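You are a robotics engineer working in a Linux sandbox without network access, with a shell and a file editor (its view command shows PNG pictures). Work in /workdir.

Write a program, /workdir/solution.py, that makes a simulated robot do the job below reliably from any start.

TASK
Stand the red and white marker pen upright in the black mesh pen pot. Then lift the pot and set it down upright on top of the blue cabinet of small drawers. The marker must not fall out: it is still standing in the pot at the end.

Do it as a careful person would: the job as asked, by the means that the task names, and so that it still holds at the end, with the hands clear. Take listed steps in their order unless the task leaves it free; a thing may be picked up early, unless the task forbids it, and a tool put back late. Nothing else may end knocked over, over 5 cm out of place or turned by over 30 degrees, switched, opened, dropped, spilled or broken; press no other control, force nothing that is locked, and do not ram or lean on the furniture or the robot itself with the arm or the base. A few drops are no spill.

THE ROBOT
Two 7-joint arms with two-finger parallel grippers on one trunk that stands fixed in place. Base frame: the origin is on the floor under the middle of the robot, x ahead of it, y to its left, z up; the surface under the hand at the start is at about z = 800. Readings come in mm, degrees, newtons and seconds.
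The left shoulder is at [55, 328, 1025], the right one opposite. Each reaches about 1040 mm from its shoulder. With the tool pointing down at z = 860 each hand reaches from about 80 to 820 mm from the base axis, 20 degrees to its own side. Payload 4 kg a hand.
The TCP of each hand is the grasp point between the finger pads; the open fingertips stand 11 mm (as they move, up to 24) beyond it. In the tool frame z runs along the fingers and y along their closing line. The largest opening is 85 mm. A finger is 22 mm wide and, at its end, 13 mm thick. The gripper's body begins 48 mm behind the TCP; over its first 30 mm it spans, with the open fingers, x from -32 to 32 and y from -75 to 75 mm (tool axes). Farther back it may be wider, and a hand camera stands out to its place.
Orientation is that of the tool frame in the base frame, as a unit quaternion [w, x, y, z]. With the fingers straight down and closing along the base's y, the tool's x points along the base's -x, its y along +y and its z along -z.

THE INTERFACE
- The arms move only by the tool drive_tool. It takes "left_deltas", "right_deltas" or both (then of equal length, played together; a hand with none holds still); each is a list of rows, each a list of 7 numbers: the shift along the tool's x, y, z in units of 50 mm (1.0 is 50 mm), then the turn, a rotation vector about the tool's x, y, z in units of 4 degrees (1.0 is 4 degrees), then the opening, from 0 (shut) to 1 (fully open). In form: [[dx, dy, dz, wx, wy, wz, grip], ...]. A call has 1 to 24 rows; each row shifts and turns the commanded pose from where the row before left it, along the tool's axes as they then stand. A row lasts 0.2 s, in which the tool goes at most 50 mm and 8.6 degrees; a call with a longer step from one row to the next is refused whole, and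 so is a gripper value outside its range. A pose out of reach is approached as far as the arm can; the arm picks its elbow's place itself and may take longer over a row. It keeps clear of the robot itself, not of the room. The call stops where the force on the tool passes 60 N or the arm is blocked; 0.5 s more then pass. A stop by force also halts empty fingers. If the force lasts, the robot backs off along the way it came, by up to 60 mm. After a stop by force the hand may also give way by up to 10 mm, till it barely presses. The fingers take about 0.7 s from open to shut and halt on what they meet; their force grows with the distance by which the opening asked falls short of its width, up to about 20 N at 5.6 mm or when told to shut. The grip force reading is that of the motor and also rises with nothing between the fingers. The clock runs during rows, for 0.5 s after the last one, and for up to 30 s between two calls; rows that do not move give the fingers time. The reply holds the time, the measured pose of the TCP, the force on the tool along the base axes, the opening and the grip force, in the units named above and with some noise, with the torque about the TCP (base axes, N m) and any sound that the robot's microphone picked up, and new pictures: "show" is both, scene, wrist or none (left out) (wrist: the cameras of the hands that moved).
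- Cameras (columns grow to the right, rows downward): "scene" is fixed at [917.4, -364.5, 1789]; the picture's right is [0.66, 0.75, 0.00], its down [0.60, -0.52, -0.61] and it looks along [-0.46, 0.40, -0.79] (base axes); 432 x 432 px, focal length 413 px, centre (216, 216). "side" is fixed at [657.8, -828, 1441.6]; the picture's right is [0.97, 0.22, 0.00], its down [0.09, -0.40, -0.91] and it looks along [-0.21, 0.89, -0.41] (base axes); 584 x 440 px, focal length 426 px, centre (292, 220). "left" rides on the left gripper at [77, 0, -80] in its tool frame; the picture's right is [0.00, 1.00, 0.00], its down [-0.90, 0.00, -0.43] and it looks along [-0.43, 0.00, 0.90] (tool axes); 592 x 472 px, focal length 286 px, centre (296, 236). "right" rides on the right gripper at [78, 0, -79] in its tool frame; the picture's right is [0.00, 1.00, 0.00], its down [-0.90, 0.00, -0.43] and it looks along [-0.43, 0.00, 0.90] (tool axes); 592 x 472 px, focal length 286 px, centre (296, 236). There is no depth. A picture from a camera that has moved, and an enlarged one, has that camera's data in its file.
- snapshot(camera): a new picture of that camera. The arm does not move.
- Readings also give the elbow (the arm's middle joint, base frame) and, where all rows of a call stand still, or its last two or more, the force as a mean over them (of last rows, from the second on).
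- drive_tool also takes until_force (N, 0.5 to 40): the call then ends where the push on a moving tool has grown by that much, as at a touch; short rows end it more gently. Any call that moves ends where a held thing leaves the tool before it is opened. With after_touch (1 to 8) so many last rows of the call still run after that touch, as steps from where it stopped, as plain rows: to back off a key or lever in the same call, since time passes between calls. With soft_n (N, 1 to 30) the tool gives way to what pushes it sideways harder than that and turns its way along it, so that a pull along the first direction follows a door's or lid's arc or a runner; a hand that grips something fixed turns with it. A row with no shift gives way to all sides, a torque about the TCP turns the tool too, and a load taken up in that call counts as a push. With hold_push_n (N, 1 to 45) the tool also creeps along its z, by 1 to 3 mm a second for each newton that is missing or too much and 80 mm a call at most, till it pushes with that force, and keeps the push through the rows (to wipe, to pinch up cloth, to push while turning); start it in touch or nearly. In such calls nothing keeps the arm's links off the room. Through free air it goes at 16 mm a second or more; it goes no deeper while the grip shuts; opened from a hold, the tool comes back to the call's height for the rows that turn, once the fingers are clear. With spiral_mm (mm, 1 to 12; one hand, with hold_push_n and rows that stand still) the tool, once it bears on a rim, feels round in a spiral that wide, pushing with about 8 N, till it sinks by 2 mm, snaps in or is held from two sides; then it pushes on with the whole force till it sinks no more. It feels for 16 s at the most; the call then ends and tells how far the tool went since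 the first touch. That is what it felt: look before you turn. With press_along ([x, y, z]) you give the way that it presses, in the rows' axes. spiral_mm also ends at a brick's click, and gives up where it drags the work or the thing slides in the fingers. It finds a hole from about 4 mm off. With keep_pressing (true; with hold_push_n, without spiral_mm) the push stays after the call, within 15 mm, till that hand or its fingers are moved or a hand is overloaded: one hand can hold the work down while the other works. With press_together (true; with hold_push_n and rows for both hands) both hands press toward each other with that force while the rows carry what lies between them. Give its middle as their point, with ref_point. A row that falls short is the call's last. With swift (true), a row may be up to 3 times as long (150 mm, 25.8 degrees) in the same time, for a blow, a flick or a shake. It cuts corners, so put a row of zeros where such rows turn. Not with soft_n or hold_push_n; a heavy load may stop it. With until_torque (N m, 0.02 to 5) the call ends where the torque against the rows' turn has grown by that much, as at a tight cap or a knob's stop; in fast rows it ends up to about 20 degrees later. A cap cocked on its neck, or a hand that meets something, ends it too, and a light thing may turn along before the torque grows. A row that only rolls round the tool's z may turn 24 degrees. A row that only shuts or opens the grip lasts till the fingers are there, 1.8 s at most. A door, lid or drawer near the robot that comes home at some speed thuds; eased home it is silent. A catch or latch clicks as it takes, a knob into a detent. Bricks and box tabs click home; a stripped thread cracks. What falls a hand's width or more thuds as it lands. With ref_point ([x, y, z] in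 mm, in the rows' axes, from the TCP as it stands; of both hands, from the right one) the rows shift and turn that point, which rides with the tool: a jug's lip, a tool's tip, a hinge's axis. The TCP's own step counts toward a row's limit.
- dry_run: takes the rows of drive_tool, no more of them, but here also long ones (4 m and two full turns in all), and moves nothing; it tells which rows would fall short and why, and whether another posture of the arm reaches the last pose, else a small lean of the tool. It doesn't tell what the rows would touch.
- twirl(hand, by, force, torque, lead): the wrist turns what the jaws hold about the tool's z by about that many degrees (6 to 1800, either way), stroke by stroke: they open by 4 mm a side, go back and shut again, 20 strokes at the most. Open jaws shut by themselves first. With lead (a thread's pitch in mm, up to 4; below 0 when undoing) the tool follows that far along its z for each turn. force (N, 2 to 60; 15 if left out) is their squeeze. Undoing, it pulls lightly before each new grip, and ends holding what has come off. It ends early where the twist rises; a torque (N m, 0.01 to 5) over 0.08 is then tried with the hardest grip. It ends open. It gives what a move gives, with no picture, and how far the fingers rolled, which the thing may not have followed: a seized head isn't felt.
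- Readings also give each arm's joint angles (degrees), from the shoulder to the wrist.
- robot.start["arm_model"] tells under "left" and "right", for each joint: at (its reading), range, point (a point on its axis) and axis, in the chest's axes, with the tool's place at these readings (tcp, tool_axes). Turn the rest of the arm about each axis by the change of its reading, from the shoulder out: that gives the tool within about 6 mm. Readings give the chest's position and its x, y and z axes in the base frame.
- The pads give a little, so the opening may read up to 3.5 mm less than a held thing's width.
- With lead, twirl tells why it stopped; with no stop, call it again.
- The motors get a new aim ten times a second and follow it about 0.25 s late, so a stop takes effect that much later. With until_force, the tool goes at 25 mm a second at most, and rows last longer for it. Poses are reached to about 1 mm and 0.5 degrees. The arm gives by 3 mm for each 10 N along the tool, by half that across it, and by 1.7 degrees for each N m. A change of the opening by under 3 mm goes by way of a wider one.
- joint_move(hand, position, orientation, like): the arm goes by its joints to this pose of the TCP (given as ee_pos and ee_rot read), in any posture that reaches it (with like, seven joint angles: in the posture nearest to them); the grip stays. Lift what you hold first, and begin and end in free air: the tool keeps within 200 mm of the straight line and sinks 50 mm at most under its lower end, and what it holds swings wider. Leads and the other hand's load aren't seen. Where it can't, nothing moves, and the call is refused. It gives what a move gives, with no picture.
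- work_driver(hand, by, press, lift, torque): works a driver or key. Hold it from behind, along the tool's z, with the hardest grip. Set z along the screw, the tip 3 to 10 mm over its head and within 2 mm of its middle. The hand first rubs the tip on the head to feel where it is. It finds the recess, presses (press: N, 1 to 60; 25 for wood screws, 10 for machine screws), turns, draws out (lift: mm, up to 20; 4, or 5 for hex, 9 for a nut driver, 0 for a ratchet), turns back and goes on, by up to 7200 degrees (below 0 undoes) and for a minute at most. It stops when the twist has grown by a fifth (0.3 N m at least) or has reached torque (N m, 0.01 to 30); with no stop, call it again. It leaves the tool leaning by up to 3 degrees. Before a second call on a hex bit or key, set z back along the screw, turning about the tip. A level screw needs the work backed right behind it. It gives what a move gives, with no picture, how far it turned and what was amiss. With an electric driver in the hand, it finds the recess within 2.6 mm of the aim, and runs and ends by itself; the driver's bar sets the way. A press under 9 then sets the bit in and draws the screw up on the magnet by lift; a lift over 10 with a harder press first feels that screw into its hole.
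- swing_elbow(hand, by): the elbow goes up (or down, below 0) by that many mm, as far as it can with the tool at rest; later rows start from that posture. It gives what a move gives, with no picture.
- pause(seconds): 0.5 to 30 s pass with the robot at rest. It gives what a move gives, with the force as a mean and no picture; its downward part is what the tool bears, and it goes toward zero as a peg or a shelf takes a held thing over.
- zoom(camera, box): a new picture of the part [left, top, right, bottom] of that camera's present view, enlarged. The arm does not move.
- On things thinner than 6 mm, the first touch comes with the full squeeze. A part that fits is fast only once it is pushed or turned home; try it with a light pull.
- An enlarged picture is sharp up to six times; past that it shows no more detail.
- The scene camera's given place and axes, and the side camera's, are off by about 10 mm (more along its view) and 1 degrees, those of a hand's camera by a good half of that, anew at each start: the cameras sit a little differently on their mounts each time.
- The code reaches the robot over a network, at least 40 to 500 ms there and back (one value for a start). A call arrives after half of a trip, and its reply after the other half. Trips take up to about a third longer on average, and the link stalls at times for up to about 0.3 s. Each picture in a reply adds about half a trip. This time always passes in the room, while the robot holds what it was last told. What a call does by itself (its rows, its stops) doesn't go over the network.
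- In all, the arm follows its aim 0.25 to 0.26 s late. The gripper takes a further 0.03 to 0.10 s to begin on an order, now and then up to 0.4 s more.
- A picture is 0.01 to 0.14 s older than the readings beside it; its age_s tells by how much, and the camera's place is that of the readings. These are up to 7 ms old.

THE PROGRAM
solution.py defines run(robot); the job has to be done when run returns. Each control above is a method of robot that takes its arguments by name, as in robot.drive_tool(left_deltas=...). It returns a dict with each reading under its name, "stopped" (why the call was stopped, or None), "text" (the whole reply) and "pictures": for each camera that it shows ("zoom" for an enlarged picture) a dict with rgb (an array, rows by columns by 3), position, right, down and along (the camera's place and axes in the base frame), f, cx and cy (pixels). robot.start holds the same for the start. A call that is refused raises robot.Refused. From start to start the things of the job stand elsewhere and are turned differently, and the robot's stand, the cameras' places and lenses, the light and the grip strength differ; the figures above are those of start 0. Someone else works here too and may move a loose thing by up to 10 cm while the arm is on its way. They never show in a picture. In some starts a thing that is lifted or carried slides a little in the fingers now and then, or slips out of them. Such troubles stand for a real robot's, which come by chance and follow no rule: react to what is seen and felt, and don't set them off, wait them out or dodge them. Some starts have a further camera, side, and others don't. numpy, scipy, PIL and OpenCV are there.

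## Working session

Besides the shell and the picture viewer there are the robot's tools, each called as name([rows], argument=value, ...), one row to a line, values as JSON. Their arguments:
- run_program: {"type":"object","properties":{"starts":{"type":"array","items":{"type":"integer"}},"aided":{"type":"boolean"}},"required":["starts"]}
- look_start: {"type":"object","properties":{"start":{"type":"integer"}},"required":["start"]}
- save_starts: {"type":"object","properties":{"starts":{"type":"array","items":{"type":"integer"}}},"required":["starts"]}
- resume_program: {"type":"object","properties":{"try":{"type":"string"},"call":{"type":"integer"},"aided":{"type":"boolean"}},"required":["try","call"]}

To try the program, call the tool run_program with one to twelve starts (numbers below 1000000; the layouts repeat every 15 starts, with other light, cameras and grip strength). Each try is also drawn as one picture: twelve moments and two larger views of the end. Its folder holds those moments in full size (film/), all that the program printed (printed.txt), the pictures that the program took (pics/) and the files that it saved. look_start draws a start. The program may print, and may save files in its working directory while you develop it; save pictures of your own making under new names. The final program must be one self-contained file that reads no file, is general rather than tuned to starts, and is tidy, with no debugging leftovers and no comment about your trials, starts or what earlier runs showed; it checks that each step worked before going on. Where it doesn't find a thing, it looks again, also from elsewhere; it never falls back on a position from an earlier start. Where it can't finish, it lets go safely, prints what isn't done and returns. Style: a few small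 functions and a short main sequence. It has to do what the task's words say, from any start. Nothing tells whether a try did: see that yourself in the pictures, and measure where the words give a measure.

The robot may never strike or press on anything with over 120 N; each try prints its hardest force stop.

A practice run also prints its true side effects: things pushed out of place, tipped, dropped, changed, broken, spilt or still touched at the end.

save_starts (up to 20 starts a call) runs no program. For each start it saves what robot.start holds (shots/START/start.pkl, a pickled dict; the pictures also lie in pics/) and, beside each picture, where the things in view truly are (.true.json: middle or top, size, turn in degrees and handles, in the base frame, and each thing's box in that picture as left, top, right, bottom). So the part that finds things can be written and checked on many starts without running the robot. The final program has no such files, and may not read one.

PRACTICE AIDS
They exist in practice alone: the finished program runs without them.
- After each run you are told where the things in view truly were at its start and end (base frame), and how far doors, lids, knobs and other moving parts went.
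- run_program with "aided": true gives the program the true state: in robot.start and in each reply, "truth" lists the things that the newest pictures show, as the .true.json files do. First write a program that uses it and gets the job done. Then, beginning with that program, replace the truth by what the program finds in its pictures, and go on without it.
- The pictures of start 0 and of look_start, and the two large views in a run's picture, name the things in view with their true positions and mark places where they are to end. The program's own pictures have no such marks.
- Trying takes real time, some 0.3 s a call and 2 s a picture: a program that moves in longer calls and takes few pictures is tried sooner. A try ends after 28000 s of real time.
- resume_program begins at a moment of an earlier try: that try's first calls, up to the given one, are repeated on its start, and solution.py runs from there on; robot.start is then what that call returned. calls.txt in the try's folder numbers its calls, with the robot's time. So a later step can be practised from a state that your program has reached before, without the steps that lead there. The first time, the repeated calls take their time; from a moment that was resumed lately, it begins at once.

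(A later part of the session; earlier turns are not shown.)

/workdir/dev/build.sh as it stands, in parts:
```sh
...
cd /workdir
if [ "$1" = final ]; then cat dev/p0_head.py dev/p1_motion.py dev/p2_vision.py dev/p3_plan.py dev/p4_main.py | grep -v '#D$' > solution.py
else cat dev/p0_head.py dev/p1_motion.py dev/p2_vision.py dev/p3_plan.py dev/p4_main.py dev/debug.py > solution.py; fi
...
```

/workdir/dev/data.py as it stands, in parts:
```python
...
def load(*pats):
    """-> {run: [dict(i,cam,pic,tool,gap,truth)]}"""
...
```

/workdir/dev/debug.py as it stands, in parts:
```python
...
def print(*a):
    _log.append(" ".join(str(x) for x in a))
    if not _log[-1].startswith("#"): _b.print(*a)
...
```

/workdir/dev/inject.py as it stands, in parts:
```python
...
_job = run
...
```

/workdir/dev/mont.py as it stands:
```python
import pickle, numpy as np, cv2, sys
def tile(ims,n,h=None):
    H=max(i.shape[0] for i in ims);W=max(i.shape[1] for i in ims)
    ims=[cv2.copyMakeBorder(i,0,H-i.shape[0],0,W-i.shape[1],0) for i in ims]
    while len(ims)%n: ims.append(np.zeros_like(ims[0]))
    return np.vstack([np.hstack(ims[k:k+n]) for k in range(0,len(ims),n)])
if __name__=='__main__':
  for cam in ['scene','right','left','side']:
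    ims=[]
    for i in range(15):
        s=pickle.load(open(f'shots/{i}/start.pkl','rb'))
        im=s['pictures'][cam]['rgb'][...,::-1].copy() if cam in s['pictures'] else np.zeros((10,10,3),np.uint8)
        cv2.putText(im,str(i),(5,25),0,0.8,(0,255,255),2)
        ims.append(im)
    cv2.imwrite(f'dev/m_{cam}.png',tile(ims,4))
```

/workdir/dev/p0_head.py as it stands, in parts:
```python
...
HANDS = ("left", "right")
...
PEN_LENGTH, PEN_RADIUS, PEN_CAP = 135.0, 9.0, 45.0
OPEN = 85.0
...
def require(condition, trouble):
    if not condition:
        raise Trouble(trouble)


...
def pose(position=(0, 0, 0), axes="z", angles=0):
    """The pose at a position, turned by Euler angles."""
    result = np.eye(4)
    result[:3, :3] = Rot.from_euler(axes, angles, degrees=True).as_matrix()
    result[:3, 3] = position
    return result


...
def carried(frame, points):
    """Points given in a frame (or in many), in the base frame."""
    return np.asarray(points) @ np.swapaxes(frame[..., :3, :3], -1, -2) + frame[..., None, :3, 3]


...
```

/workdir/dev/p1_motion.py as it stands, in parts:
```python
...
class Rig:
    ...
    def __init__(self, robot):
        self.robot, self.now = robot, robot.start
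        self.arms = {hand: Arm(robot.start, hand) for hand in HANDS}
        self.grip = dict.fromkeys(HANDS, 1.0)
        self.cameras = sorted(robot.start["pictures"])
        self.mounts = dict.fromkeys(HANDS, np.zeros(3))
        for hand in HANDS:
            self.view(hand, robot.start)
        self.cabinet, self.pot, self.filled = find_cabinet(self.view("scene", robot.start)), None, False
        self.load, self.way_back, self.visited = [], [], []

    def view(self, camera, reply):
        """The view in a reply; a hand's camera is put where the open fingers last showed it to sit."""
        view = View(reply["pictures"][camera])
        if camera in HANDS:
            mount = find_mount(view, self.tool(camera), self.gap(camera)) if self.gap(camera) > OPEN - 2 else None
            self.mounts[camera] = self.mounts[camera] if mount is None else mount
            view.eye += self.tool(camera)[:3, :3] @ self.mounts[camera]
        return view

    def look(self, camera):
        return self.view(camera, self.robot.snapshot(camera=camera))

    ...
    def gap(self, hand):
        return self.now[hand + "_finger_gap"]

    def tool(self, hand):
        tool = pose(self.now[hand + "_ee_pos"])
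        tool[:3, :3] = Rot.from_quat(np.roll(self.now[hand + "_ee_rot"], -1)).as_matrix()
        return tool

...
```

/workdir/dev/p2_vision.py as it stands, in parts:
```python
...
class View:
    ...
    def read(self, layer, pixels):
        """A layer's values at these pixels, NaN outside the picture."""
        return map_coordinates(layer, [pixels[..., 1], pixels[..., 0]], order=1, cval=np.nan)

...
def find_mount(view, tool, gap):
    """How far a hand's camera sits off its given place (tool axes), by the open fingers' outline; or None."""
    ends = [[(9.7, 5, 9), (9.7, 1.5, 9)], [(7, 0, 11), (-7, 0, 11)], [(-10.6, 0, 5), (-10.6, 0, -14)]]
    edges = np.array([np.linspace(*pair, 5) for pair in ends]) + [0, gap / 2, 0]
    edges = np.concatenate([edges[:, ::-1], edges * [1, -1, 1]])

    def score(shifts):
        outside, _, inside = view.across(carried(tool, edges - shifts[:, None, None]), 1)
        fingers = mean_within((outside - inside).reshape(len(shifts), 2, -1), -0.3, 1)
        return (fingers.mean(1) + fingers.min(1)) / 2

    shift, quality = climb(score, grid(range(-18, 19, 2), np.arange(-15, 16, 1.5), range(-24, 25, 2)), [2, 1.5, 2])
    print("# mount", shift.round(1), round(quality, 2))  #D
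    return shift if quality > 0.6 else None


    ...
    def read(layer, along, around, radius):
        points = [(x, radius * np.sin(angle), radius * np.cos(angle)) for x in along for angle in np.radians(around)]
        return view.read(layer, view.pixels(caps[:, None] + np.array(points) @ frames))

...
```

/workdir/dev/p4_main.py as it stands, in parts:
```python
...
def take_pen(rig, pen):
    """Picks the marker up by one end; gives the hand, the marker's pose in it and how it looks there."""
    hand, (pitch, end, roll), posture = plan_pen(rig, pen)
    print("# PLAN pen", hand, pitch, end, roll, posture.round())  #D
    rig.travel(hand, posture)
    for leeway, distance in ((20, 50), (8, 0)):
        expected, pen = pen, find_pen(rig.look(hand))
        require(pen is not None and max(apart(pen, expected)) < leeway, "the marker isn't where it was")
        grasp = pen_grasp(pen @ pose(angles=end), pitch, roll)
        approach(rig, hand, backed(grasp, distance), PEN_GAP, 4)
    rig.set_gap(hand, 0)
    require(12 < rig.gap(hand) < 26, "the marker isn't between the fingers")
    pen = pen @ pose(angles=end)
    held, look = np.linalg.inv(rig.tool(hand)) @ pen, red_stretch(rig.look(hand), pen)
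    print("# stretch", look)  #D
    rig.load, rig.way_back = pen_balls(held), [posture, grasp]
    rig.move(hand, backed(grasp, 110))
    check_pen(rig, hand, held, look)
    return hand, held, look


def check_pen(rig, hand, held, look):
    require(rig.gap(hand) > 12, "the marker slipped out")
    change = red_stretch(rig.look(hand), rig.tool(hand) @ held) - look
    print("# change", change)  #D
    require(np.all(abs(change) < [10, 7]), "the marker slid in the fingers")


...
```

```bash
cd /workdir; for s in 33 40; do echo == $s; f=$(find runs/012_start$s -name log.txt); n=$(grep -n "isn't between" $f | cut -d: -f1); sed -n "$((n-14)),$((n+26))p" $f | cut -c1-170 | grep -v "mount\|joint_move"; done
```

```text
== 33
# 46 drive_tool right t=73.3 p=[429.5, -296.5, 1207.6] gap=85.2 F=[0.3, -1.0, -0.5] q=[-8, -15, 2, 100, -20, 64, 35]
# pen [ 636.4 -239.4  809. ] 142 0.64
# PLAN pen right -15 0 0 [ 22.  31.   0.  89.  16.  54. 111.]
# 49 drive_tool right t=82.1 p=[574.9, -191.1, 933.3] gap=85.2 F=[-0.3, 0.4, 0.2] q=[21, 31, -2, 88, 17, 55, 110]
# 50 snapshot right
# pen [ 633.8 -240.8  809. ] 142 0.79
# 51 drive_tool right t=86.5 p=[584.6, -202.7, 874.0] gap=32.5 F=[-0.7, -0.5, 0.7] q=[20, 36, -1, 92, 19, 46, 109]
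# 52 snapshot right
# pen [ 634.1 -240.1  809. ] 142 0.74
# 53 drive_tool right t=90.3 p=[594.1, -209.1, 829.1] gap=32.5 F=[0.9, -0.4, 0.9] q=[19, 40, -1, 93, 20, 40, 108]
# 54 drive_tool right t=91.6 p=[594.2, -208.9, 828.9] gap=0.2 F=[0.9, -0.3, 1.0] q=[20, 41, 0, 93, 20, 40, 108]
Stopped short: the marker isn't between the fingers.
# 55 drive_tool right t=92.6 p=[594.2, -208.9, 828.8] gap=0.2 F=[0.3, 0.4, 0.6] q=[20, 41, 0, 93, 20, 40, 108]
# 56 drive_tool right t=94.0 p=[594.1, -208.9, 828.9] gap=32.1 F=[-0.7, 0.6, -0.2] q=[20, 41, 0, 93, 20, 40, 108]
# 57 drive_tool right t=96.6 p=[575.9, -194.5, 915.4] gap=32.1 F=[0.0, -0.4, 0.3] q=[21, 32, -1, 90, 18, 52, 110]
# 58 drive_tool right t=98.1 p=[575.9, -194.6, 915.2] gap=85.3 F=[0.5, 0.8, -0.2] q=[21, 32, -1, 90, 18, 52, 110]
# 61 drive_tool right t=104.5 p=[429.4, -296.6, 1207.4] gap=85.3 F=[-0.9, -0.5, -0.7] q=[-9, -15, 1, 100, -20, 65, 35]
# 62 drive_tool left t=105.4 p=[429.1, 296.3, 1207.7] gap=85.3 F=[0.4, -0.1, 0.9] q=[-9, -15, 1, 100, -20, 65, 35]
# 63 drive_tool left t=106.4 p=[429.1, 296.3, 1207.7] gap=85.3 F=[0.0, -0.2, -0.1] q=[-9, -15, 1, 100, -20, 65, 35]
# 64 drive_tool left t=107.4 p=[429.1, 296.3, 1207.7] gap=85.3 F=[0.0, 0.2, -0.6] q=[-9, -15, 1, 100, -20, 65, 35]
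# 65 snapshot side
# pot [665.9 -79.6 800. ] 1.03
# 68 drive_tool left t=115.6 p=[508.9, -22.2, 993.0] gap=85.3 F=[-0.3, -0.2, 0.2] q=[84, 23, 48, 114, 7, 8, -32]
# 69 snapshot left
# 72 drive_tool left t=122.5 p=[429.5, 296.3, 1207.3] gap=85.3 F=[1.1, 0.3, -0.5] q=[-9, -15, 1, 100, -19, 65, 35]
# pot [667.8 -68.7 800. ] 0.77
# pen in pot 0.0
# 73 snapshot left
# pen [ 686.6 -269.5  809. ] 142 0.7
== 40
# 45 drive_tool right t=81.2 p=[429.1, -296.8, 1207.3] gap=85.0 F=[-0.5, 0.1, 0.0] q=[-8, -15, 1, 100, -19, 65, 34]
# pen [ 708.7 -204.   809. ] 146 0.77
# PLAN pen right -15 0 0 [ 22.  40.  -0.  72.  14.  61. 117.]
# 48 drive_tool right t=90.3 p=[644.3, -159.7, 933.3] gap=85.0 F=[0.1, -0.5, -0.5] q=[22, 40, -1, 72, 15, 61, 117]
# 49 snapshot right
# pen [ 707.  -207.5  809. ] 145 0.92
# 50 drive_tool right t=95.5 p=[655.1, -172.3, 874.5] gap=31.7 F=[-0.8, 0.2, -0.2] q=[22, 44, 2, 75, 14, 54, 116]
# 51 snapshot right
# pen [ 707.2 -207.1  809. ] 145 0.88
# 52 drive_tool right t=99.7 p=[666.4, -178.3, 826.8] gap=31.7 F=[-1.2, 0.3, -0.6] q=[21, 49, 1, 75, 15, 48, 116]
# 53 drive_tool right t=101.2 p=[666.4, -178.4, 826.8] gap=0.1 F=[-0.7, -0.8, 0.0] q=[21, 49, 1, 75, 15, 48, 116]
Stopped short: the marker isn't between the fingers.
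# 54 drive_tool right t=102.3 p=[666.4, -178.4, 826.8] gap=0.1 F=[0.1, 0.5, -0.7] q=[21, 49, 1, 75, 15, 48, 116]
# 55 drive_tool right t=103.8 p=[666.4, -178.4, 826.8] gap=32.0 F=[-0.4, 0.1, 0.2] q=[21, 49, 1, 75, 15, 48, 116]
# 56 drive_tool right t=106.5 p=[646.6, -164.8, 912.7] gap=32.0 F=[0.4, 0.8, 0.5] q=[22, 41, 0, 73, 15, 58, 116]
# 57 drive_tool right t=108.2 p=[646.6, -164.8, 912.6] gap=85.0 F=[-0.4, -0.2, -0.8] q=[22, 41, 0, 73, 15, 58, 116]
# 60 drive_tool right t=115.4 p=[428.9, -296.5, 1207.2] gap=85.0 F=[0.2, 0.5, -0.5] q=[-8, -15, 2, 100, -19, 65, 34]
# 61 drive_tool left t=116.5 p=[429.3, 295.8, 1207.7] gap=85.0 F=[-0.4, 0.5, -0.1] q=[-10, -15, 0, 100, -20, 65, 35]
# 62 drive_tool left t=117.7 p=[429.3, 295.8, 1207.7] gap=85.0 F=[0.8, 0.1, 0.6] q=[-10, -15, 0, 100, -20, 65, 35]
# 63 drive_tool left t=118.8 p=[429.3, 295.8, 1207.7] gap=85.0 F=[-0.5, -0.7, -0.8] q=[-10, -15, 0, 100, -20, 65, 35]
# 64 snapshot scene
# pot [440.  -23.7 800. ] 0.76
# 67 drive_tool right t=128.1 p=[468.9, -188.1, 992.9] gap=85.0 F=[-0.2, 0.9, -0.4] q=[-33, 33, -35, 97, -28, 67, 114]
# 68 snapshot right
# 71 drive_tool right t=135.7 p=[429.1, -296.9, 1207.3] gap=85.0 F=[0.8, 0.2, -0.8] q=[-9, -15, 1, 100, -20, 65, 35]
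# pot [442.8  -0.3 800. ] 0.88
# pen in pot 0.0
# 72 snapshot side
# pen [ 742.3 -128.   809. ] 134 0.86
```

```bash
cd /workdir; for s in 35 36; do echo == $s; f=$(find runs/012_start$s -name log.txt); grep -B3 -A3 "REFUSED" $f | cut -c1-190; done
```

```text
== 35
# pen in pot 0.0
# PLAN ins 0.8109106081872806 (-45, 9) [  63.   62.   23.   69.   75.   87. -127.]
# 61 joint_move right t=107.6 p=[592.7, -69.8, 1053.9] gap=20.2 F=[-0.8, 0.8, 0.6] q=[80, 41, 40, 95, 60, 53, -107]
REFUSED joint_move it found no way there; nothing moved {'hand': 'right', 'position': [650.1539782793953, -65.40170937377331, 1066.898325916227], 'orientation': [0.28534522519222577, 0.61771
# 62 drive_tool right t=110.7 p=[649.9, -65.8, 1067.7] gap=20.2 F=[0.1, 0.3, 0.7] q=[74, 68, 48, 70, 56, 73, -120]
# 63 drive_tool right t=111.6 p=[649.8, -65.8, 1067.8] gap=20.2 F=[-0.5, 0.0, -0.1] q=[74, 68, 48, 70, 56, 73, -120]
# 64 snapshot right
== 36
# pot [480.2 204.6 800. ] 0.82
# pen in pot 0.0
# PLAN ins 0.7420484650299166 (75, 9) [ 37.  27.   0. 102.  77. -35. -56.]
REFUSED joint_move it found no way there; nothing moved {'hand': 'right', 'position': [402.66542197062245, 160.67374638591082, 1098.3477044126582], 'orientation': [-0.30491671797042436, 0.83
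# 91 drive_tool right t=202.3 p=[404.0, 161.4, 1100.6] gap=20.4 F=[0.0, 0.6, -0.1] q=[21, 14, -39, 112, 93, 6, -109]
REFUSED joint_move it found no way there; nothing moved {'hand': 'right', 'position': [480.64628257557604, 207.78989527827616, 1077.3147816807348], 'orientation': [-0.3307534577839668, 0.664
# 92 drive_tool right t=206.2 p=[478.7, 207.2, 1076.0] gap=20.4 F=[-0.1, -0.2, -0.1] q=[19, 30, -27, 101, 78, -23, -50]
# 93 drive_tool right t=207.6 p=[478.6, 207.2, 1076.1] gap=20.4 F=[0.0, 1.1, -0.8] q=[19, 30, -27, 101, 78, -23, -50]
# 94 snapshot right
```

```bash
cd /workdir; for f in $(find runs/009* runs/010* runs/011* runs/012* -name log.txt | sort); do echo $(echo $f | cut -d/ -f2) $(grep "PLAN pen\|# stretch\|# change" $f | sed 's/# PLAN pen \([a-z]*\) \([-0-9]* [-0-9]* [-0-9]*\).*/| \2/; s/# stretch//; s/# change/c/'); done
```

```text
009_start11 | -5 0 0
009_start20
010_start20 | 15 0 0
010_start21 | -15 0 0
010_start22 | -5 0 0
010_start23 | -15 0 0
010_start24 | -15 0 0
010_start25 | -15 0 0 | -15 0 0
010_start26 | -5 0 0
010_start27 | -15 0 0 | -15 0 0
010_start28 | -15 0 0 | -15 0 0 | -15 0 0
010_start29 | 15 0 0
010_start30 | -15 0 0 | -15 0 0
010_start31 | -15 0 0 | -15 0 0
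011_start20 | -15 180 0 | -15 180 0 [60. 25.] c [0.5 0. ] c [-2.75 0.5 ]
011_start21 | -15 0 0 [37.75 67.5 ] c [-0.5 0. ] c [-21.5 -19. ] | -15 0 0 [37.75 67.5 ] c [0. 0.] c [1.25 0.5 ]
011_start22 | -15 0 0 | -15 0 0 [40. 69.] c [-0.25 -0.5 ] c [-1. 0.] | -15 0 0 [40.5 68. ] c [ 0. -1.] c [-2.25 0.5 ]
011_start23 | -15 0 0 [39. 69.] c [-0.25 -1.5 ] c [ 0.75 -1.5 ]
011_start24 | -15 0 0 | -15 0 0 [39.5 68. ] | -15 0 0 [39.5 67. ] c [-0.25 -0.5 ] | -15 0 0 [39.5 68. ] c [ 0.5 -1. ] c [-4.5 2. ]
011_start26 | -5 0 0 | -5 0 0 [40. 61.] c [ 0. -1.] c [-2. 2.]
011_start29 | -15 180 0 | -15 180 0 [61.5 27. ] c [0. 0.] c [-1. 0.]
012_start32 | -15 0 0 [39.75 68.5 ] c [ 0. -1.] c [-3. 0.]
012_start33 | -15 0 0 | -15 0 0 [37.75 67.5 ] c [-0.5 0. ] c [-2. 2.]
012_start34 | -15 0 0 | -15 0 0 [38.25 67.5 ] c [ 0.75 -0.5 ] c [ 1. -1.]
012_start35 | 15 0 0 [42.25 53.5 ] c [-0.5 -1. ] c [-2. 0.]
012_start36 | -15 0 0 | -15 0 0 [40. 70.] c [ 0.25 -0.5 ] c [-1. 1.]
012_start37 | -5 0 0 | -15 180 0 [63. 24.] c [0. 0.] c [-4.75 1.5 ]
012_start38 | -15 0 0 | -15 0 0 [38.75 68.5 ] c [ 0. -1.] c [-2.5 2. ]
012_start39 | -15 0 0 [40. 72.] c [0. 0.] c [-6.25 2.5 ]
012_start40 | -15 0 0 | -15 0 0 [39.25 66.5 ] c [-0.25 -0.5 ] c [-0.75 -0.5 ]
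012_start41 | -5 0 0 [40.75 62.5 ] c [-0.25 -0.5 ] c [-2.25 -0.5 ]
012_start42 | -15 0 0 [40. 69.] c [0. 0.] c [-2.5 1. ]
012_start45 | -15 0 0 [38.5 72. ] c [ 0.25 -0.5 ] c [-0.75 0.5 ]
```

View /workdir/runs/012_start35/film.png

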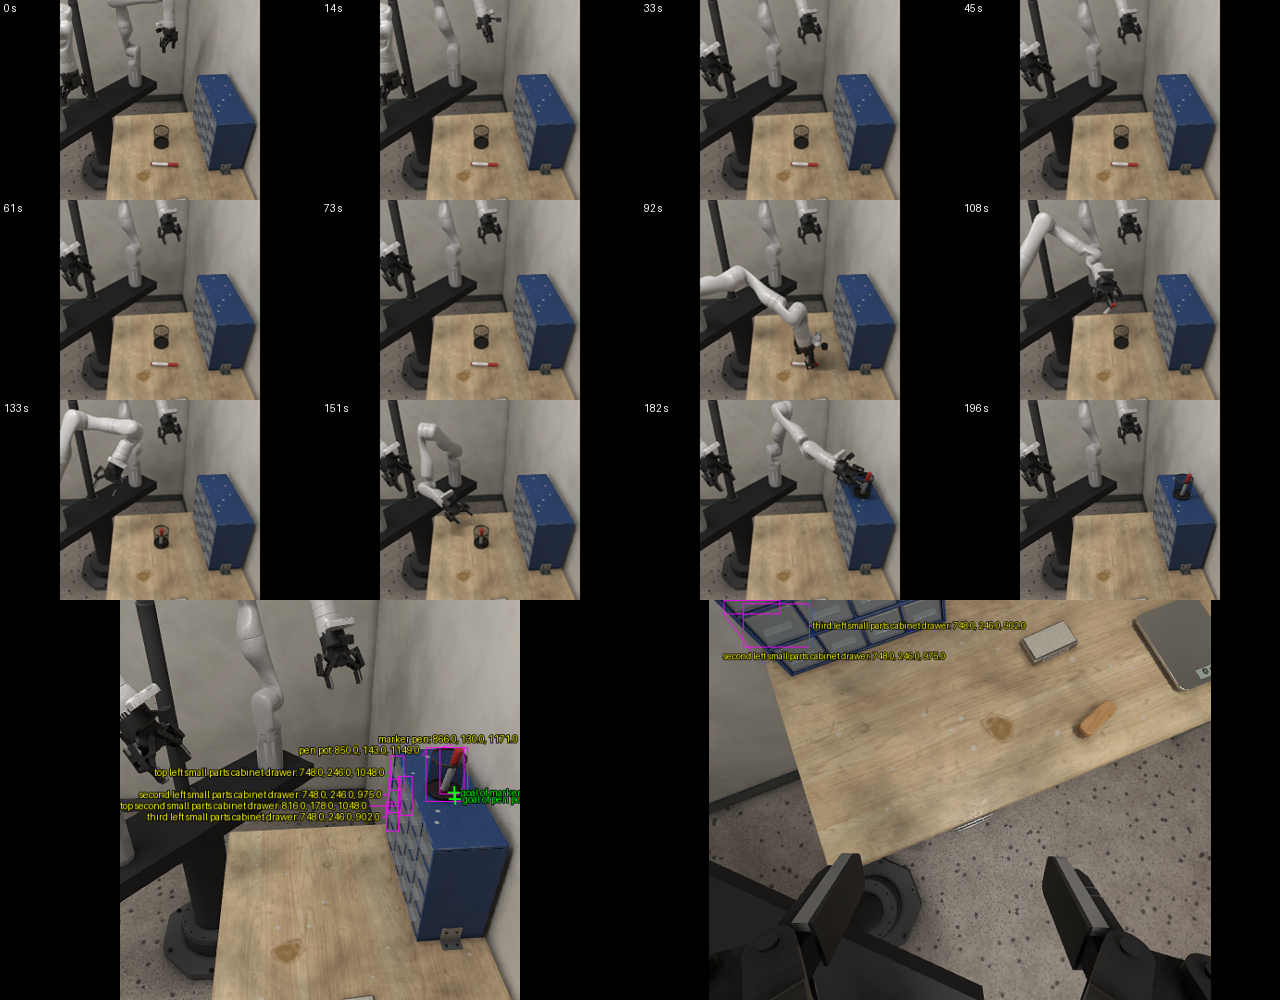

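```bash
cd /workdir; f=$(find runs/012_start39 -name log.txt); grep -B1 "# stretch\|# change" $f | cut -c1-100;  f=$(find runs/012_start37 -name log.txt); grep -B1 "# stretch\|# change" $f | cut -c1-100; cat dev/show.py
```

```text
# 54 snapshot right
# stretch [40. 72.]
--
# 56 snapshot right
# change [0. 0.]
--
# 64 snapshot right
# change [-6.25  2.5 ]
# 86 snapshot right
# stretch [63. 24.]
--
# 88 snapshot right
# change [0. 0.]
--
# 96 snapshot right
# change [-4.75  1.5 ]
import sys,pickle,cv2,numpy as np
sys.path.insert(0,'/workdir/dev')
from mont import tile
ims=[]; sc=float(sys.argv[1]); cache={}
for a in sys.argv[2:]:
    run,ii=a.split(':')
    calls=cache.setdefault(run,pickle.load(open(f'/workdir/runs/{run}/calls.pkl','rb')))
    for i in ii.split(','):
        for c,p in calls[int(i)][2].get('pictures',{}).items():
            im=cv2.resize(p['rgb'][...,::-1],None,fx=sc,fy=sc,interpolation=cv2.INTER_AREA); cv2.putText(im,f'{run[4:]} {i} {c}',(4,16),0,0.5,(0,255,255),2); ims.append(im)
cv2.imwrite('/workdir/dev/v.png',tile(ims,min(len(ims),4 if sc<0.9 else 3)))
```

```bash
cd /workdir; python3 dev/show.py 0.7 012_start39:54,64 012_start37:86,96
```

```text
(no output)
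```

View /workdir/dev/v.png

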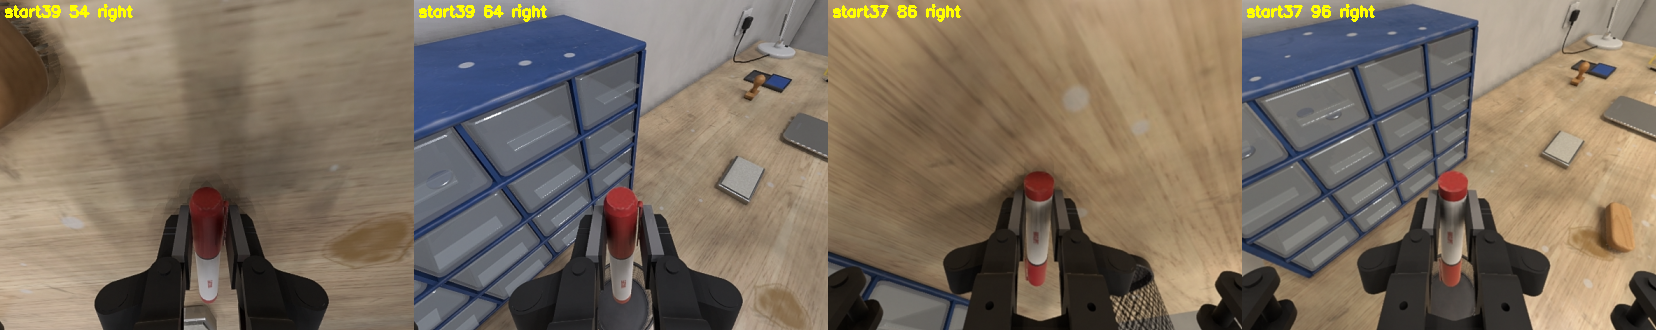

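```bash
cd /workdir; cat > /tmp/t.py <<'EOF'
import pickle,numpy as np
from scipy.spatial.transform import Rotation as Rot
np.set_printoptions(suppress=True,precision=2)
for run,idx in (('012_start39',(54,56,64)),('012_start37',(86,88,96))):
    calls=pickle.load(open(f'runs/{run}/calls.pkl','rb'))
    for i in idx:
        r=calls[i][2]; p=r['pictures']['right']; prev=calls[i-1][2]
        if i==idx[0]: print(list(r.keys()))
        R=Rot.from_quat(np.roll(prev['right_ee_rot'],-1)).as_matrix()
        print(run,i,R.T@(np.array(p['position'])-prev['right_ee_pos']),R.T@np.array(p['along']),prev['right_ee_pos'],r.get('right_ee_pos'),p.get('age_s'), calls[i-1][0])
EOF
python3 /tmp/t.py
```

```text
['stopped', 'text', 'taken', 'pictures']
012_start39 54 [ 78.46   0.42 -79.61] [-0.43  0.    0.9 ] [688.0, -257.8, 826.7] None 0.027 drive_tool
012_start39 56 [ 78.78   0.2  -79.17] [-0.43  0.    0.9 ] [666.6, -274.9, 932.3] None 0.037 drive_tool
012_start39 64 [ 75.33   0.45 -80.84] [-0.43  0.    0.9 ] [650.1, 121.4, 1077.6] None 0.046 drive_tool
['stopped', 'text', 'taken', 'pictures']
012_start37 86 [ 77.92   1.7  -78.76] [-0.43  0.    0.9 ] [647.9, 19.5, 827.8] None 0.017 drive_tool
012_start37 88 [ 77.95   1.81 -78.98] [-0.43  0.    0.9 ] [651.3, -7.3, 933.0] None 0.035 drive_tool
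012_start37 96 [ 75.3    0.89 -81.24] [-0.43 -0.    0.9 ] [557.1, 130.8, 1078.2] None 0.044 drive_tool
```

```bash
cd /workdir; f=$(find runs/012_start39 -name log.txt); grep "^# 6[0-7] " $f | cut -c1-150; cat > /tmp/t.py <<'EOF'
import pickle,glob,numpy as np
from scipy.spatial.transform import Rotation as Rot
np.set_printoptions(suppress=True,precision=1)
for f in sorted(glob.glob('runs/012*/calls.pkl')):
    calls=pickle.load(open(f,'rb')); s=calls[0][2]; out=[]
    def rel(r,p,h):
        R=Rot.from_quat(np.roll(r[h+'_ee_rot'],-1)).as_matrix(); return R.T@(np.array(p['position'])-r[h+'_ee_pos'])
    prev=s
    for i,(n,k,r) in enumerate(calls):
        if n=='snapshot':
            h=k['camera']
            if h in('left','right'): out.append(f"{i}:{np.linalg.norm(rel(prev,r['pictures'][h],h)-rel(s,s['pictures'][h],h)):.1f}")
        else: prev=r
    print(f[5:16],*out)
EOF
python3 /tmp/t.py
```

```text
# 60 snapshot right
# 61 joint_move right t=124.7 p=[588.0, 123.2, 1080.8] gap=20.1 F=[0.7, 0.2, -0.3] q=[61, 34, 3, 81, 67, 49, -104]
# 62 joint_move right t=126.4 p=[650.2, 121.4, 1077.4] gap=20.1 F=[0.5, 0.5, -0.4] q=[56, 39, 2, 78, 79, 49, -106]
# 63 drive_tool right t=127.6 p=[650.1, 121.4, 1077.6] gap=20.1 F=[-0.6, -0.5, -0.9] q=[56, 39, 2, 78, 79, 49, -106]
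# 64 snapshot right
# 65 drive_tool right t=129.7 p=[650.0, 121.5, 1077.4] gap=20.1 F=[-0.6, 0.7, 0.3] q=[57, 40, 2, 78, 80, 49, -106]
# 66 drive_tool right t=135.4 p=[650.2, 121.0, 959.3] gap=20.1 F=[0.0, 0.5, 0.6] q=[58, 49, 5, 85, 92, 46, -128]
# 67 drive_tool right t=137.2 p=[650.7, 121.1, 944.2] gap=20.1 F=[0.2, -0.6, -0.8] q=[59, 50, 5, 85, 94, 46, -130]
012_start32 18:1.6 28:1.3 32:1.2 36:2.2 40:1.8 47:1.2 49:0.7 52:0.7 54:0.8 60:2.6 64:2.2 72:2.4 82:2.1 84:1.9 86:2.0 98:2.2
012_start33 20:3.1 30:2.0 34:2.3 38:2.7 43:3.1 50:0.8 52:1.1 69:1.8 73:2.1 77:2.6 84:0.8 86:1.1 89:0.8 91:1.0 95:2.4 99:2.6 107:2.7 114:1.6 116:1.7 118:1.9 130:2.0
012_start34 16:1.6 26:2.2 30:1.2 34:2.2 38:1.8 45:0.8 47:0.3 62:2.1 70:2.0 77:0.7 79:1.1 82:1.0 84:1.0 90:1.9 94:0.8 102:0.8 111:2.7 113:2.8 115:2.7 126:2.6
012_start35 20:1.2 30:1.7 34:1.9 38:1.5 42:2.0 49:2.1 51:2.1 54:2.2 56:2.2 60:1.6 64:0.6 72:0.9 80:1.8 82:2.0 84:2.1 95:1.9
012_start36 18:2.5 28:1.6 32:2.2 36:2.7 40:1.7 47:2.3 49:2.3 64:0.8 72:2.0 79:2.5 81:2.4 84:2.3 86:2.4 90:2.7 94:2.6 102:2.1 111:1.9 113:2.1 115:1.8 126:2.2
012_start37 16:4.0 26:2.0 30:3.6 34:4.1 38:1.6 47:1.9 49:1.7 66:1.2 74:3.7 81:2.4 83:2.5 86:2.5 88:2.6 92:4.0 96:4.5 104:4.4 115:2.4 117:2.3 119:2.4 130:2.3
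012_start38 18:3.2 28:2.3 32:3.1 36:3.5 40:2.8 47:1.6 49:1.6 64:2.2 69:2.4 73:2.2 80:1.2 82:1.3 85:1.2 87:1.4 91:3.1 95:3.7 103:3.3 110:1.5 112:1.9 114:1.4 125:1.5
012_start39 18:2.7 28:1.3 32:2.7 36:2.8 40:2.4 49:1.2 51:0.9 54:1.1 56:1.1 60:3.2 64:3.3 72:3.0 81:2.5 83:2.8 85:2.7 96:3.0
012_start40 20:1.1 30:1.7 34:1.3 38:2.0 42:2.0 49:0.7 51:0.6 68:1.0 76:2.0 83:1.2 85:0.9 88:0.8 90:0.8 96:2.0 100:1.7 108:1.6 117:0.5 119:0.7 121:0.4 133:1.0
012_start41 16:2.0 26:2.4 30:1.9 34:2.4 38:2.7 45:2.9 47:3.1 50:3.1 52:3.1 56:2.2 60:1.3 68:1.5 75:1.3 77:1.3 79:1.4 90:1.3
012_start42 20:3.0 30:1.5 34:0.9 38:3.1 42:3.2 49:2.1 51:2.3 54:2.1 56:2.3 60:3.3 64:3.5 72:3.5 81:2.5 83:2.5 85:2.3 97:3.0
012_start45 20:3.9 30:2.0 34:3.5 38:3.7 42:3.4 49:0.4 51:0.3 54:0.4 56:0.4 60:1.3 65:2.6 73:2.4 82:3.8 84:3.7 86:3.9 97:4.0
```

```bash
cd /workdir; cat > /tmp/t.py <<'EOF'
import pickle,glob,numpy as np
from scipy.spatial.transform import Rotation as Rot
np.set_printoptions(suppress=True,precision=1)
for f in sorted(glob.glob('runs/012*/calls.pkl')):
    calls=pickle.load(open(f,'rb')); s=calls[0][2]; h='right'; A=[];B=[];ang=[]
    prev=s
    for i,(n,k,r) in enumerate(calls):
        if n!='snapshot': prev=r
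        if h in r.get('pictures',{}):
            p=r['pictures'][h]; R=Rot.from_quat(np.roll(prev[h+'_ee_rot'],-1)).as_matrix()
            A.append(np.c_[R,np.eye(3)]); B.append(np.array(p['position'])-prev[h+'_ee_pos'])
            ang.append(Rot.from_matrix(R.T@np.array([p['right'],p['down'],p['along']]).T))
    A=np.vstack(A);B=np.concatenate(B); x=np.linalg.lstsq(A,B,rcond=None)[0]
    print(f[5:16],x,'res',abs(A@x-B).max().round(2),'angle spread',max(np.degrees((a*ang[0].inv()).magnitude()) for a in ang).round(2))
EOF
python3 /tmp/t.py
```

```text
012_start32 [ 77.   -0.1 -80.   -0.6   0.8  -0.8] res 0.38 angle spread 0.31
012_start33 [ 76.8  -0.  -79.8   0.6  -1.2  -0.7] res 0.35 angle spread 0.2
012_start34 [ 76.8   0.  -79.9   1.1   0.6  -0.8] res 0.34 angle spread 0.23
012_start35 [ 77.1  -0.  -80.2   1.2  -0.1  -0.9] res 0.27 angle spread 0.18
012_start36 [ 76.9   0.  -79.8  -1.1  -0.4  -0.6] res 0.57 angle spread 0.25
012_start37 [ 77.    0.1 -80.1  -1.5  -0.7  -1.3] res 0.3 angle spread 0.2
012_start38 [ 76.9   0.1 -79.7   0.3  -1.7  -0.8] res 0.55 angle spread 0.18
012_start39 [ 77.    0.  -80.2  -1.1  -0.4  -1. ] res 0.42 angle spread 0.13
012_start40 [ 79.7  -0.  -78.7   0.9   0.7  -0.7] res 0.44 angle spread 0.18
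012_start41 [ 77.    0.  -80.    1.3   1.1  -1. ] res 0.34 angle spread 0.11
012_start42 [ 77.    0.  -80.   -1.4  -0.1  -0.8] res 0.44 angle spread 0.27
012_start45 [ 77.    0.1 -79.9  -1.7  -0.3  -1.1] res 0.47 angle spread 0.31
```

```bash
cd /workdir/dev; python3 - <<'EOF'
def sub(f,a,b):
    s=open(f).read(); assert s.count(a)==1,(f,a); open(f,'w').write(s.replace(a,b))
sub('p1_motion.py','''        self.mounts = dict.fromkeys(HANDS, np.zeros(3))
''','''        self.mounts = {}
''')
sub('p1_motion.py','''        if camera in HANDS:
            mount = find_mount(view, self.tool(camera), self.gap(camera)) if self.gap(camera) > OPEN - 2 else None
            self.mounts[camera] = self.mounts[camera] if mount is None else mount
            view.eye += self.tool(camera)[:3, :3] @ self.mounts[camera]
        return view
''','''        if camera in HANDS and self.gap(camera) > OPEN - 2:
            mount = find_mount(view, self.tool(camera), self.gap(camera))
            if mount is not None:
                self.mounts[camera] = mount
        if camera in self.mounts:
            view.eye = carried(self.tool(camera), [self.mounts[camera]])[0]
        return view
''')
sub('p2_vision.py','''"""How far a hand's camera sits off its given place (tool axes), by the open fingers' outline; or None."""''','''"""Where a hand's camera sits in the tool's frame, by the outline of the open fingers; or None."""''')
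sub('p2_vision.py','''    return shift if quality > 0.6 else None''','''    return carried(np.linalg.inv(tool), [view.eye])[0] + shift if quality > 0.6 else None''')
sub('p4_main.py','''    print("# stretch", look)  #D
''','''    print("# stretch", look)  #D
    require(-8 < look[0] + look[1] / 2 - PEN_LENGTH / 2 < 18, "the fingers aren't at the marker's end")
''')
EOF
cat inject.py
```

```text
# ---- development fault injection (not part of the final program)
_SCEN = {757: "tail", 387: "slid", 701: "rim", 451: "nosupport", 725: "droppen", 615: "droppotlow", 676: "tail", 353: "droppothigh"}
_job = run
def run(robot):
    x = next(t for t in robot.start["truth"] if t["name"] == "marker pen")["centre"][0]
    scen = _SCEN.get(round(x)); print("SCENARIO", scen); G = globals(); once = [True]
    def first():
        return once.pop() if once else False
    if scen == "tail":
        f = G["plan_pen"]
        def g(rig, pen):
            hand, (pitch, end, roll), q = f(rig, pen @ pose(angles=180)); return hand, (pitch, 180 - end, roll), q
        G["plan_pen"] = g
    if scen in ("slid", "droppen"):
        f = G["check_pen"]; n = [0]
        def g(rig, hand, held, look):
            n[0] += 1
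            if scen == "slid" and n[0] == 2: look = look + 20
            if scen == "droppen" and n[0] == 1: rig.set_gap(hand, 30); rig.set_gap(hand, 0)
            f(rig, hand, held, look)
        G["check_pen"] = g
    if scen == "rim":
        f = G["stand_pen"]; lp = G["locate_pot"]
        def g(rig, hands=HANDS):
            r = lp(rig, hands)
            if rig.load and first(): rig.pot = rig.pot + [0, -40, 0]
            return r
        G["locate_pot"] = g
    if scen == "nosupport":
        f = G["shelve_pot"]
        G["shelve_pot"] = lambda rig, hand, path: f(rig, hand, path[:-2] + [raised(path[-2], 30), path[-1]] if first() else path)
    if scen in ("droppotlow", "droppothigh"):
        f = G["shelve_pot"]
        def g(rig, hand, path):
            if first():
                rig.move(hand, *path[:2 if scen == "droppotlow" else 3], step=15); rig.set_gap(hand, OPEN); rig.set_gap(hand, 0)
                path = path[1 if scen == "droppotlow" else 2:]
            f(rig, hand, path)
        G["shelve_pot"] = g
    _job(robot)
```

```bash
cd /workdir/dev; python3 - <<'EOF'
s=open('inject.py').read()
s=s.replace('353: "droppothigh"}','353: "droppothigh", 610: "shifted"}')
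s=s.replace('''    _job(robot)''','''    if scen == "shifted":
        f = G["find_pen"]; rs = G["red_stretch"]
        def g(view):
            p = f(view); return None if p is None else p @ pose([-50, 0, 0])
        def h(*a):
            G["find_pen"] = f; return rs(*a)
        G["find_pen"] = g; G["red_stretch"] = h
    _job(robot)''')
open('inject.py','w').write(s)
EOF
cat p0_head.py p1_motion.py p2_vision.py p3_plan.py p4_main.py inject.py debug.py > ../solution.py
```

```text
(no output)
```

run_program(starts=[2,30], aided=true)

```text
start 2: the program ran to its end; ended at 366 s after 175 calls; force stops 0; side effects: none; picture: runs/013_start2/film.png
truly, at the start (base frame, mm): marker pen middle [610.0, -196.0, 809.0], turned 133.0 degrees; pen pot middle [579.0, -45.0, 849.0], turned 132.0 degrees; small parts cabinet top top [819.0, 253.0, 1100.0], turned -45.0 degrees; top left small parts cabinet drawer middle [712.0, 352.0, 1048.0], slid to 0.0 (shut 0.0, open 125.0); second left small parts cabinet drawer middle [712.0, 352.0, 975.0], slid to 0.0 (shut 0.0, open 125.0); third left small parts cabinet drawer middle [712.0, 352.0, 902.0], slid to 0.0 (shut 0.0, open 125.0); top second small parts cabinet drawer middle [781.0, 284.0, 1048.0], slid to 0.0 (shut 0.0, open 125.0); second second small parts cabinet drawer middle [781.0, 284.0, 975.0], slid to 0.0 (shut 0.0, open 125.0)
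truly, at the end (base frame, mm): marker pen middle [810.0, 268.0, 1171.0], turned 107.0 degrees; pen pot middle [815.0, 249.0, 1149.0], turned 138.0 degrees; small parts cabinet top top [819.0, 253.0, 1100.0], turned -45.0 degrees; top left small parts cabinet drawer middle [712.0, 352.0, 1048.0], slid to 0.0 (shut 0.0, open 125.0); second left small parts cabinet drawer middle [712.0, 352.0, 975.0], slid to 0.0 (shut 0.0, open 125.0); top second small parts cabinet drawer middle [781.0, 284.0, 1048.0], slid to 0.0 (shut 0.0, open 125.0); third left small parts cabinet drawer middle [712.0, 352.0, 902.0], slid to 0.0 (shut 0.0, open 125.0); second second small parts cabinet drawer middle [781.0, 284.0, 975.0], slid to 0.0 (shut 0.0, open 125.0)
truly, parts that move: top left small parts cabinet drawer slides from 0 (shut) to 125 (open) mm: 0 at the start, 0 to 0 on the way, 0 at the end; second left small parts cabinet drawer slides from 0 (shut) to 125 (open) mm: 0 at the start, 0 to 0 on the way, 0 at the end; third left small parts cabinet drawer slides from 0 (shut) to 125 (open) mm: 0 at the start, 0 to 0 on the way, 0 at the end; top second small parts cabinet drawer slides from 0 (shut) to 125 (open) mm: 0 at the start, 0 to 0 on the way, 0 at the end; second second small parts cabinet drawer slides from 0 (shut) to 125 (open) mm: 0 at the start, 0 to 0 on the way, 0 at the end; top third small parts cabinet drawer slides from 0 (shut) to 125 (open) mm: 0 at the start, 0 to 0 on the way, 0 at the end; top right small parts cabinet drawer slides from 0 (shut) to 125 (open) mm: 0 at the start, 0 to 0 on the way, 0 at the end; second third small parts cabinet drawer slides from 0 (shut) to 125 (open) mm: 0 at the start, 0 to 0 on the way, 0 at the end
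SCENARIO shifted
Stopped short: the marker isn't where it was.
Stopped short: the fingers aren't at the marker's end.
Done: the pot stands on the cabinet with the marker in it.

start 30: the program ran to its end; ended at 272 s after 132 calls; force stops 0; side effects: none; picture: runs/013_start30/film.png
truly, at the start (base frame, mm): marker pen middle [353.0, -218.0, 809.0], turned 159.0 degrees; pen pot middle [617.0, 53.0, 849.0], turned -99.0 degrees; small parts cabinet top top [783.0, 76.0, 1100.0], turned -45.0 degrees; top left small parts cabinet drawer middle [677.0, 176.0, 1048.0], slid to 0.0 (shut 0.0, open 125.0); second left small parts cabinet drawer middle [677.0, 176.0, 975.0], slid to 0.0 (shut 0.0, open 125.0); third left small parts cabinet drawer middle [677.0, 176.0, 902.0], slid to 0.0 (shut 0.0, open 125.0); nail brush middle [654.0, -374.0, 817.0], turned -25.0 degrees; top second small parts cabinet drawer middle [746.0, 107.0, 1048.0], slid to 0.0 (shut 0.0, open 125.0)
truly, at the end (base frame, mm): marker pen middle [777.0, 72.0, 1165.0], turned -128.0 degrees; pen pot middle [781.0, 75.0, 1149.0], turned -127.0 degrees; small parts cabinet top top [783.0, 76.0, 1100.0], turned -45.0 degrees; top left small parts cabinet drawer middle [677.0, 176.0, 1048.0], slid to 0.0 (shut 0.0, open 125.0); second left small parts cabinet drawer middle [677.0, 176.0, 975.0], slid to 0.0 (shut 0.0, open 125.0); top second small parts cabinet drawer middle [746.0, 107.0, 1048.0], slid to 0.0 (shut 0.0, open 125.0); third left small parts cabinet drawer middle [677.0, 176.0, 902.0], slid to 0.0 (shut 0.0, open 125.0); second second small parts cabinet drawer middle [746.0, 107.0, 975.0], slid to 0.0 (shut 0.0, open 125.0)
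truly, parts that move: top left small parts cabinet drawer slides from 0 (shut) to 125 (open) mm: 0 at the start, 0 to 0 on the way, 0 at the end; second left small parts cabinet drawer slides from 0 (shut) to 125 (open) mm: 0 at the start, 0 to 0 on the way, 0 at the end; third left small parts cabinet drawer slides from 0 (shut) to 125 (open) mm: 0 at the start, 0 to 0 on the way, 0 at the end; top second small parts cabinet drawer slides from 0 (shut) to 125 (open) mm: 0 at the start, 0 to 0 on the way, 0 at the end; second second small parts cabinet drawer slides from 0 (shut) to 125 (open) mm: 0 at the start, 0 to 0 on the way, 0 at the end; top third small parts cabinet drawer slides from 0 (shut) to 125 (open) mm: 0 at the start, 0 to 0 on the way, 0 at the end; top right small parts cabinet drawer slides from 0 (shut) to 125 (open) mm: 0 at the start, 0 to 0 on the way, 0 at the end; second third small parts cabinet drawer slides from 0 (shut) to 125 (open) mm: 0 at the start, 0 to 0 on the way, 0 at the end
SCENARIO droppothigh
Stopped short: the pot slipped out.
Done: the pot stands on the cabinet with the marker in it.
```

View /workdir/runs/013_start30/film.png

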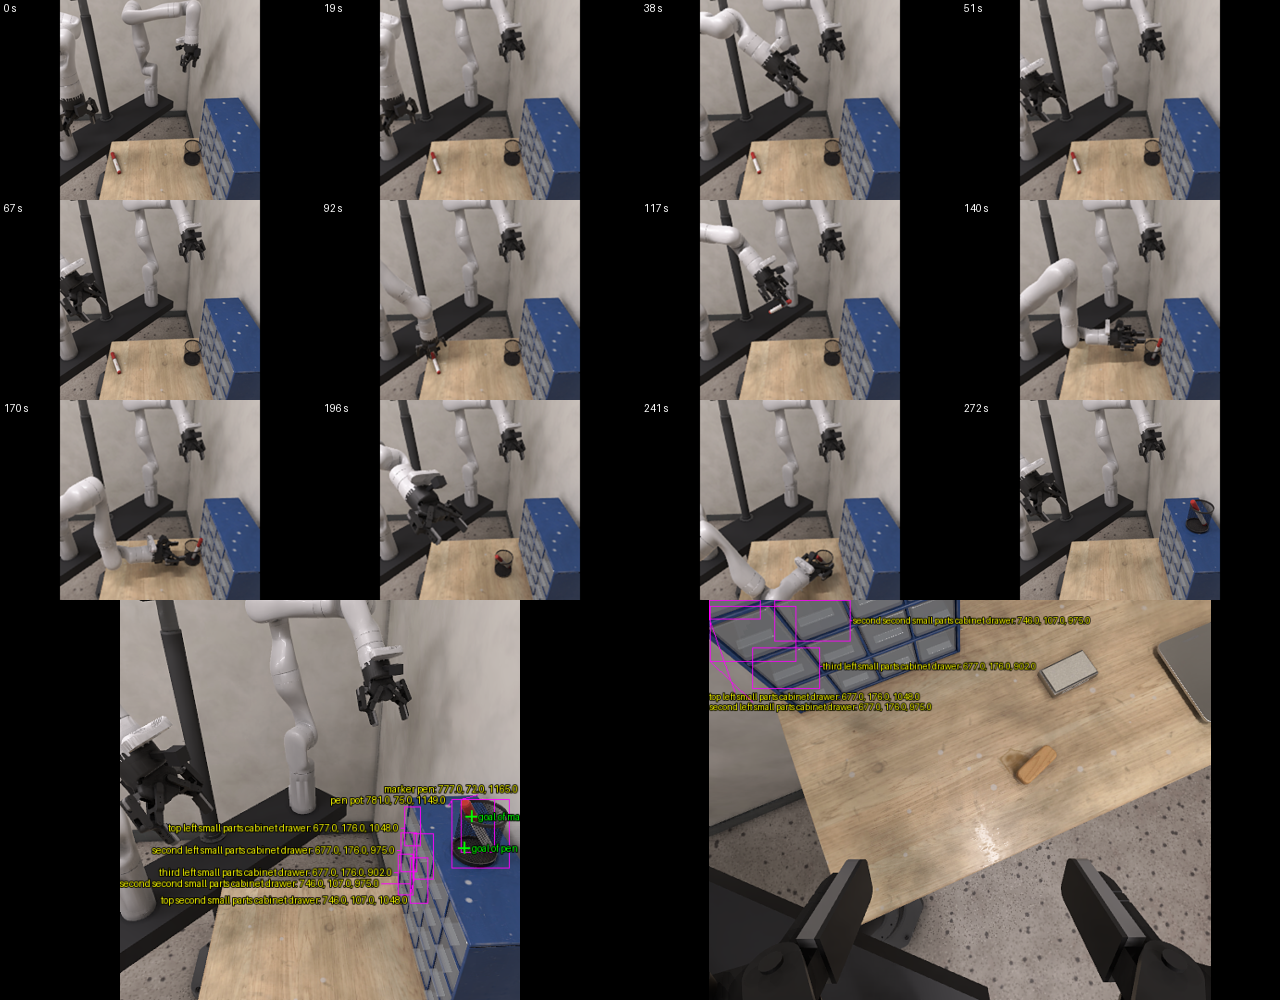

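```bash
cd /workdir; for s in 2 30; do f=$(find runs/013_start$s -name log.txt); grep "# stretch\|# change\|pen in pot" $f | tr '\n' ' '; echo; done; f=$(find runs/013_start30 -name log.txt); grep -B5 -A1 "slipped" $f | sed 's/F=.*q=[^]]*]//' | cut -c1-260; python3 dev/acc.py 013 | tail -12
```

```text
# pen in pot 0.07 # pen in pot 0.0 # stretch [85. 49.] # pen in pot 0.0 # stretch [37.75 70.5 ] # change [ 0.25 -0.5 ] # pen in pot 0.0 # change [ 0.25 -0.5 ] # pen in pot 0.97 # pen in pot 0.79 
# pen in pot 0.0 # stretch [41. 58.] # change [0. 0.] # pen in pot 0.0 # change [0.25 0.5 ] # pen in pot 0.9 # pen in pot 0.31 # pen in pot 0.36 
# 89 drive_tool right t=183.5 p=[593.4, 27.8, 1202.1] gap=78.7  | pen [609.0, 45.0, 1198.0] y53.0 t75 | pot [595.0, 30.0, 1176.0] y-99.0 t1
# 90 drive_tool right t=184.7 p=[592.6, 28.0, 1217.3] gap=78.7  | pen [608.0, 45.0, 1213.0] y53.0 t75 | pot [594.0, 30.0, 1191.0] y-99.0 t1
# 91 drive_tool right t=185.8 p=[592.5, 28.0, 1217.3] gap=85.6  ['heard: thud'] | pen [638.0, -32.0, 868.0] y-79.0 t66 | pot [623.0, -28.0, 849.0] y-108.0 t0
# 92 drive_tool right t=187.4 p=[592.5, 28.1, 1217.3] gap=0.0  | pen [621.0, -33.0, 865.0] y-109.0 t58 | pot [623.0, -28.0, 849.0] y-108.0 t0
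# 93 drive_tool right t=188.6 p=[594.3, 28.0, 1219.5] gap=0.0  | pen [621.0, -33.0, 865.0] y-109.0 t58 | pot [623.0, -28.0, 849.0] y-108.0 t0
Stopped short: the pot slipped out.
# 94 drive_tool right t=189.5 p=[594.3, 28.0, 1219.7] gap=0.0  | pen [621.0, -33.0, 865.0] y-109.0 t58 | pot [623.0, -28.0, 849.0] y-108.0 t0
inpot True      n=  5 a[0 0 0 0] b[0 0 0 0] q[0.31 0.79 0.94 0.97] worst ('013_start2', 148) lowq ('013_start30', 110)
pen far         n=  5 a[1.6 2.9 4.3 4.8] b[1.1 1.7 2.3 2.4] q[0.56 0.81 0.88 0.92] worst ('013_start2', 75) lowq ('013_start2', 38)
pen fixed       n=  3 a[16 16 29 32] b[5.3 6.8 15 17] q[0.46 0.72 0.77 0.78] worst ('013_start30', 39) lowq ('013_start2', 74)
pen h110        n=  5 a[0.1 1.8 2.1 2.1] b[0.036 0.2 1.4 2.1] q[0.88 0.94 0.95 0.96] worst ('013_start30', 47) lowq ('013_start30', 43)
pen h50         n=  4 a[1 2.4 128 182] b[0.21 1.2 112 159] q[0.12 0.89 0.96 0.99] worst ('013_start2', 51) lowq ('013_start2', 51)
pot d110        n=  3 a[0.41 1.6 2.2 2.4] b[0 0 0 0] q[0.88 0.97 0.98 0.98] worst ('013_start2', 156) lowq ('013_start30', 82)
pot d35         n=  3 a[0.89 1 1.5 1.6] b[0 0 0 0] q[0.72 0.82 0.88 0.9] worst ('013_start2', 160) lowq ('013_start30', 86)
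pot d70         n=  3 a[0.71 1.1 1.6 1.7] b[0 0 0 0] q[0.81 0.93 0.93 0.93] worst ('013_start2', 158) lowq ('013_start30', 84)
pot far         n=  9 a[0.86 1.1 5.5 13] b[0 0 0 0] q[0.42 0.7 0.88 1] worst ('013_start30', 30) lowq ('013_start30', 30)
pot fixed       n=  2 a[0.98 9.7 17 18] b[0 0 0 0] q[0.74 0.76 0.78 0.78] worst ('013_start2', 62) lowq ('013_start2', 62)
pot inspect+pen n=  2 a[0.82 1 1.2 1.3] b[0 0 0 0] q[0.73 0.76 0.78 0.79] worst ('013_start2', 136) lowq ('013_start30', 60)
pot top         n=  2 a[0.76 0.93 1.1 1.1] b[0 0 0 0] q[0.62 0.68 0.73 0.74] worst ('013_start30', 132) lowq ('013_start2', 175)
```

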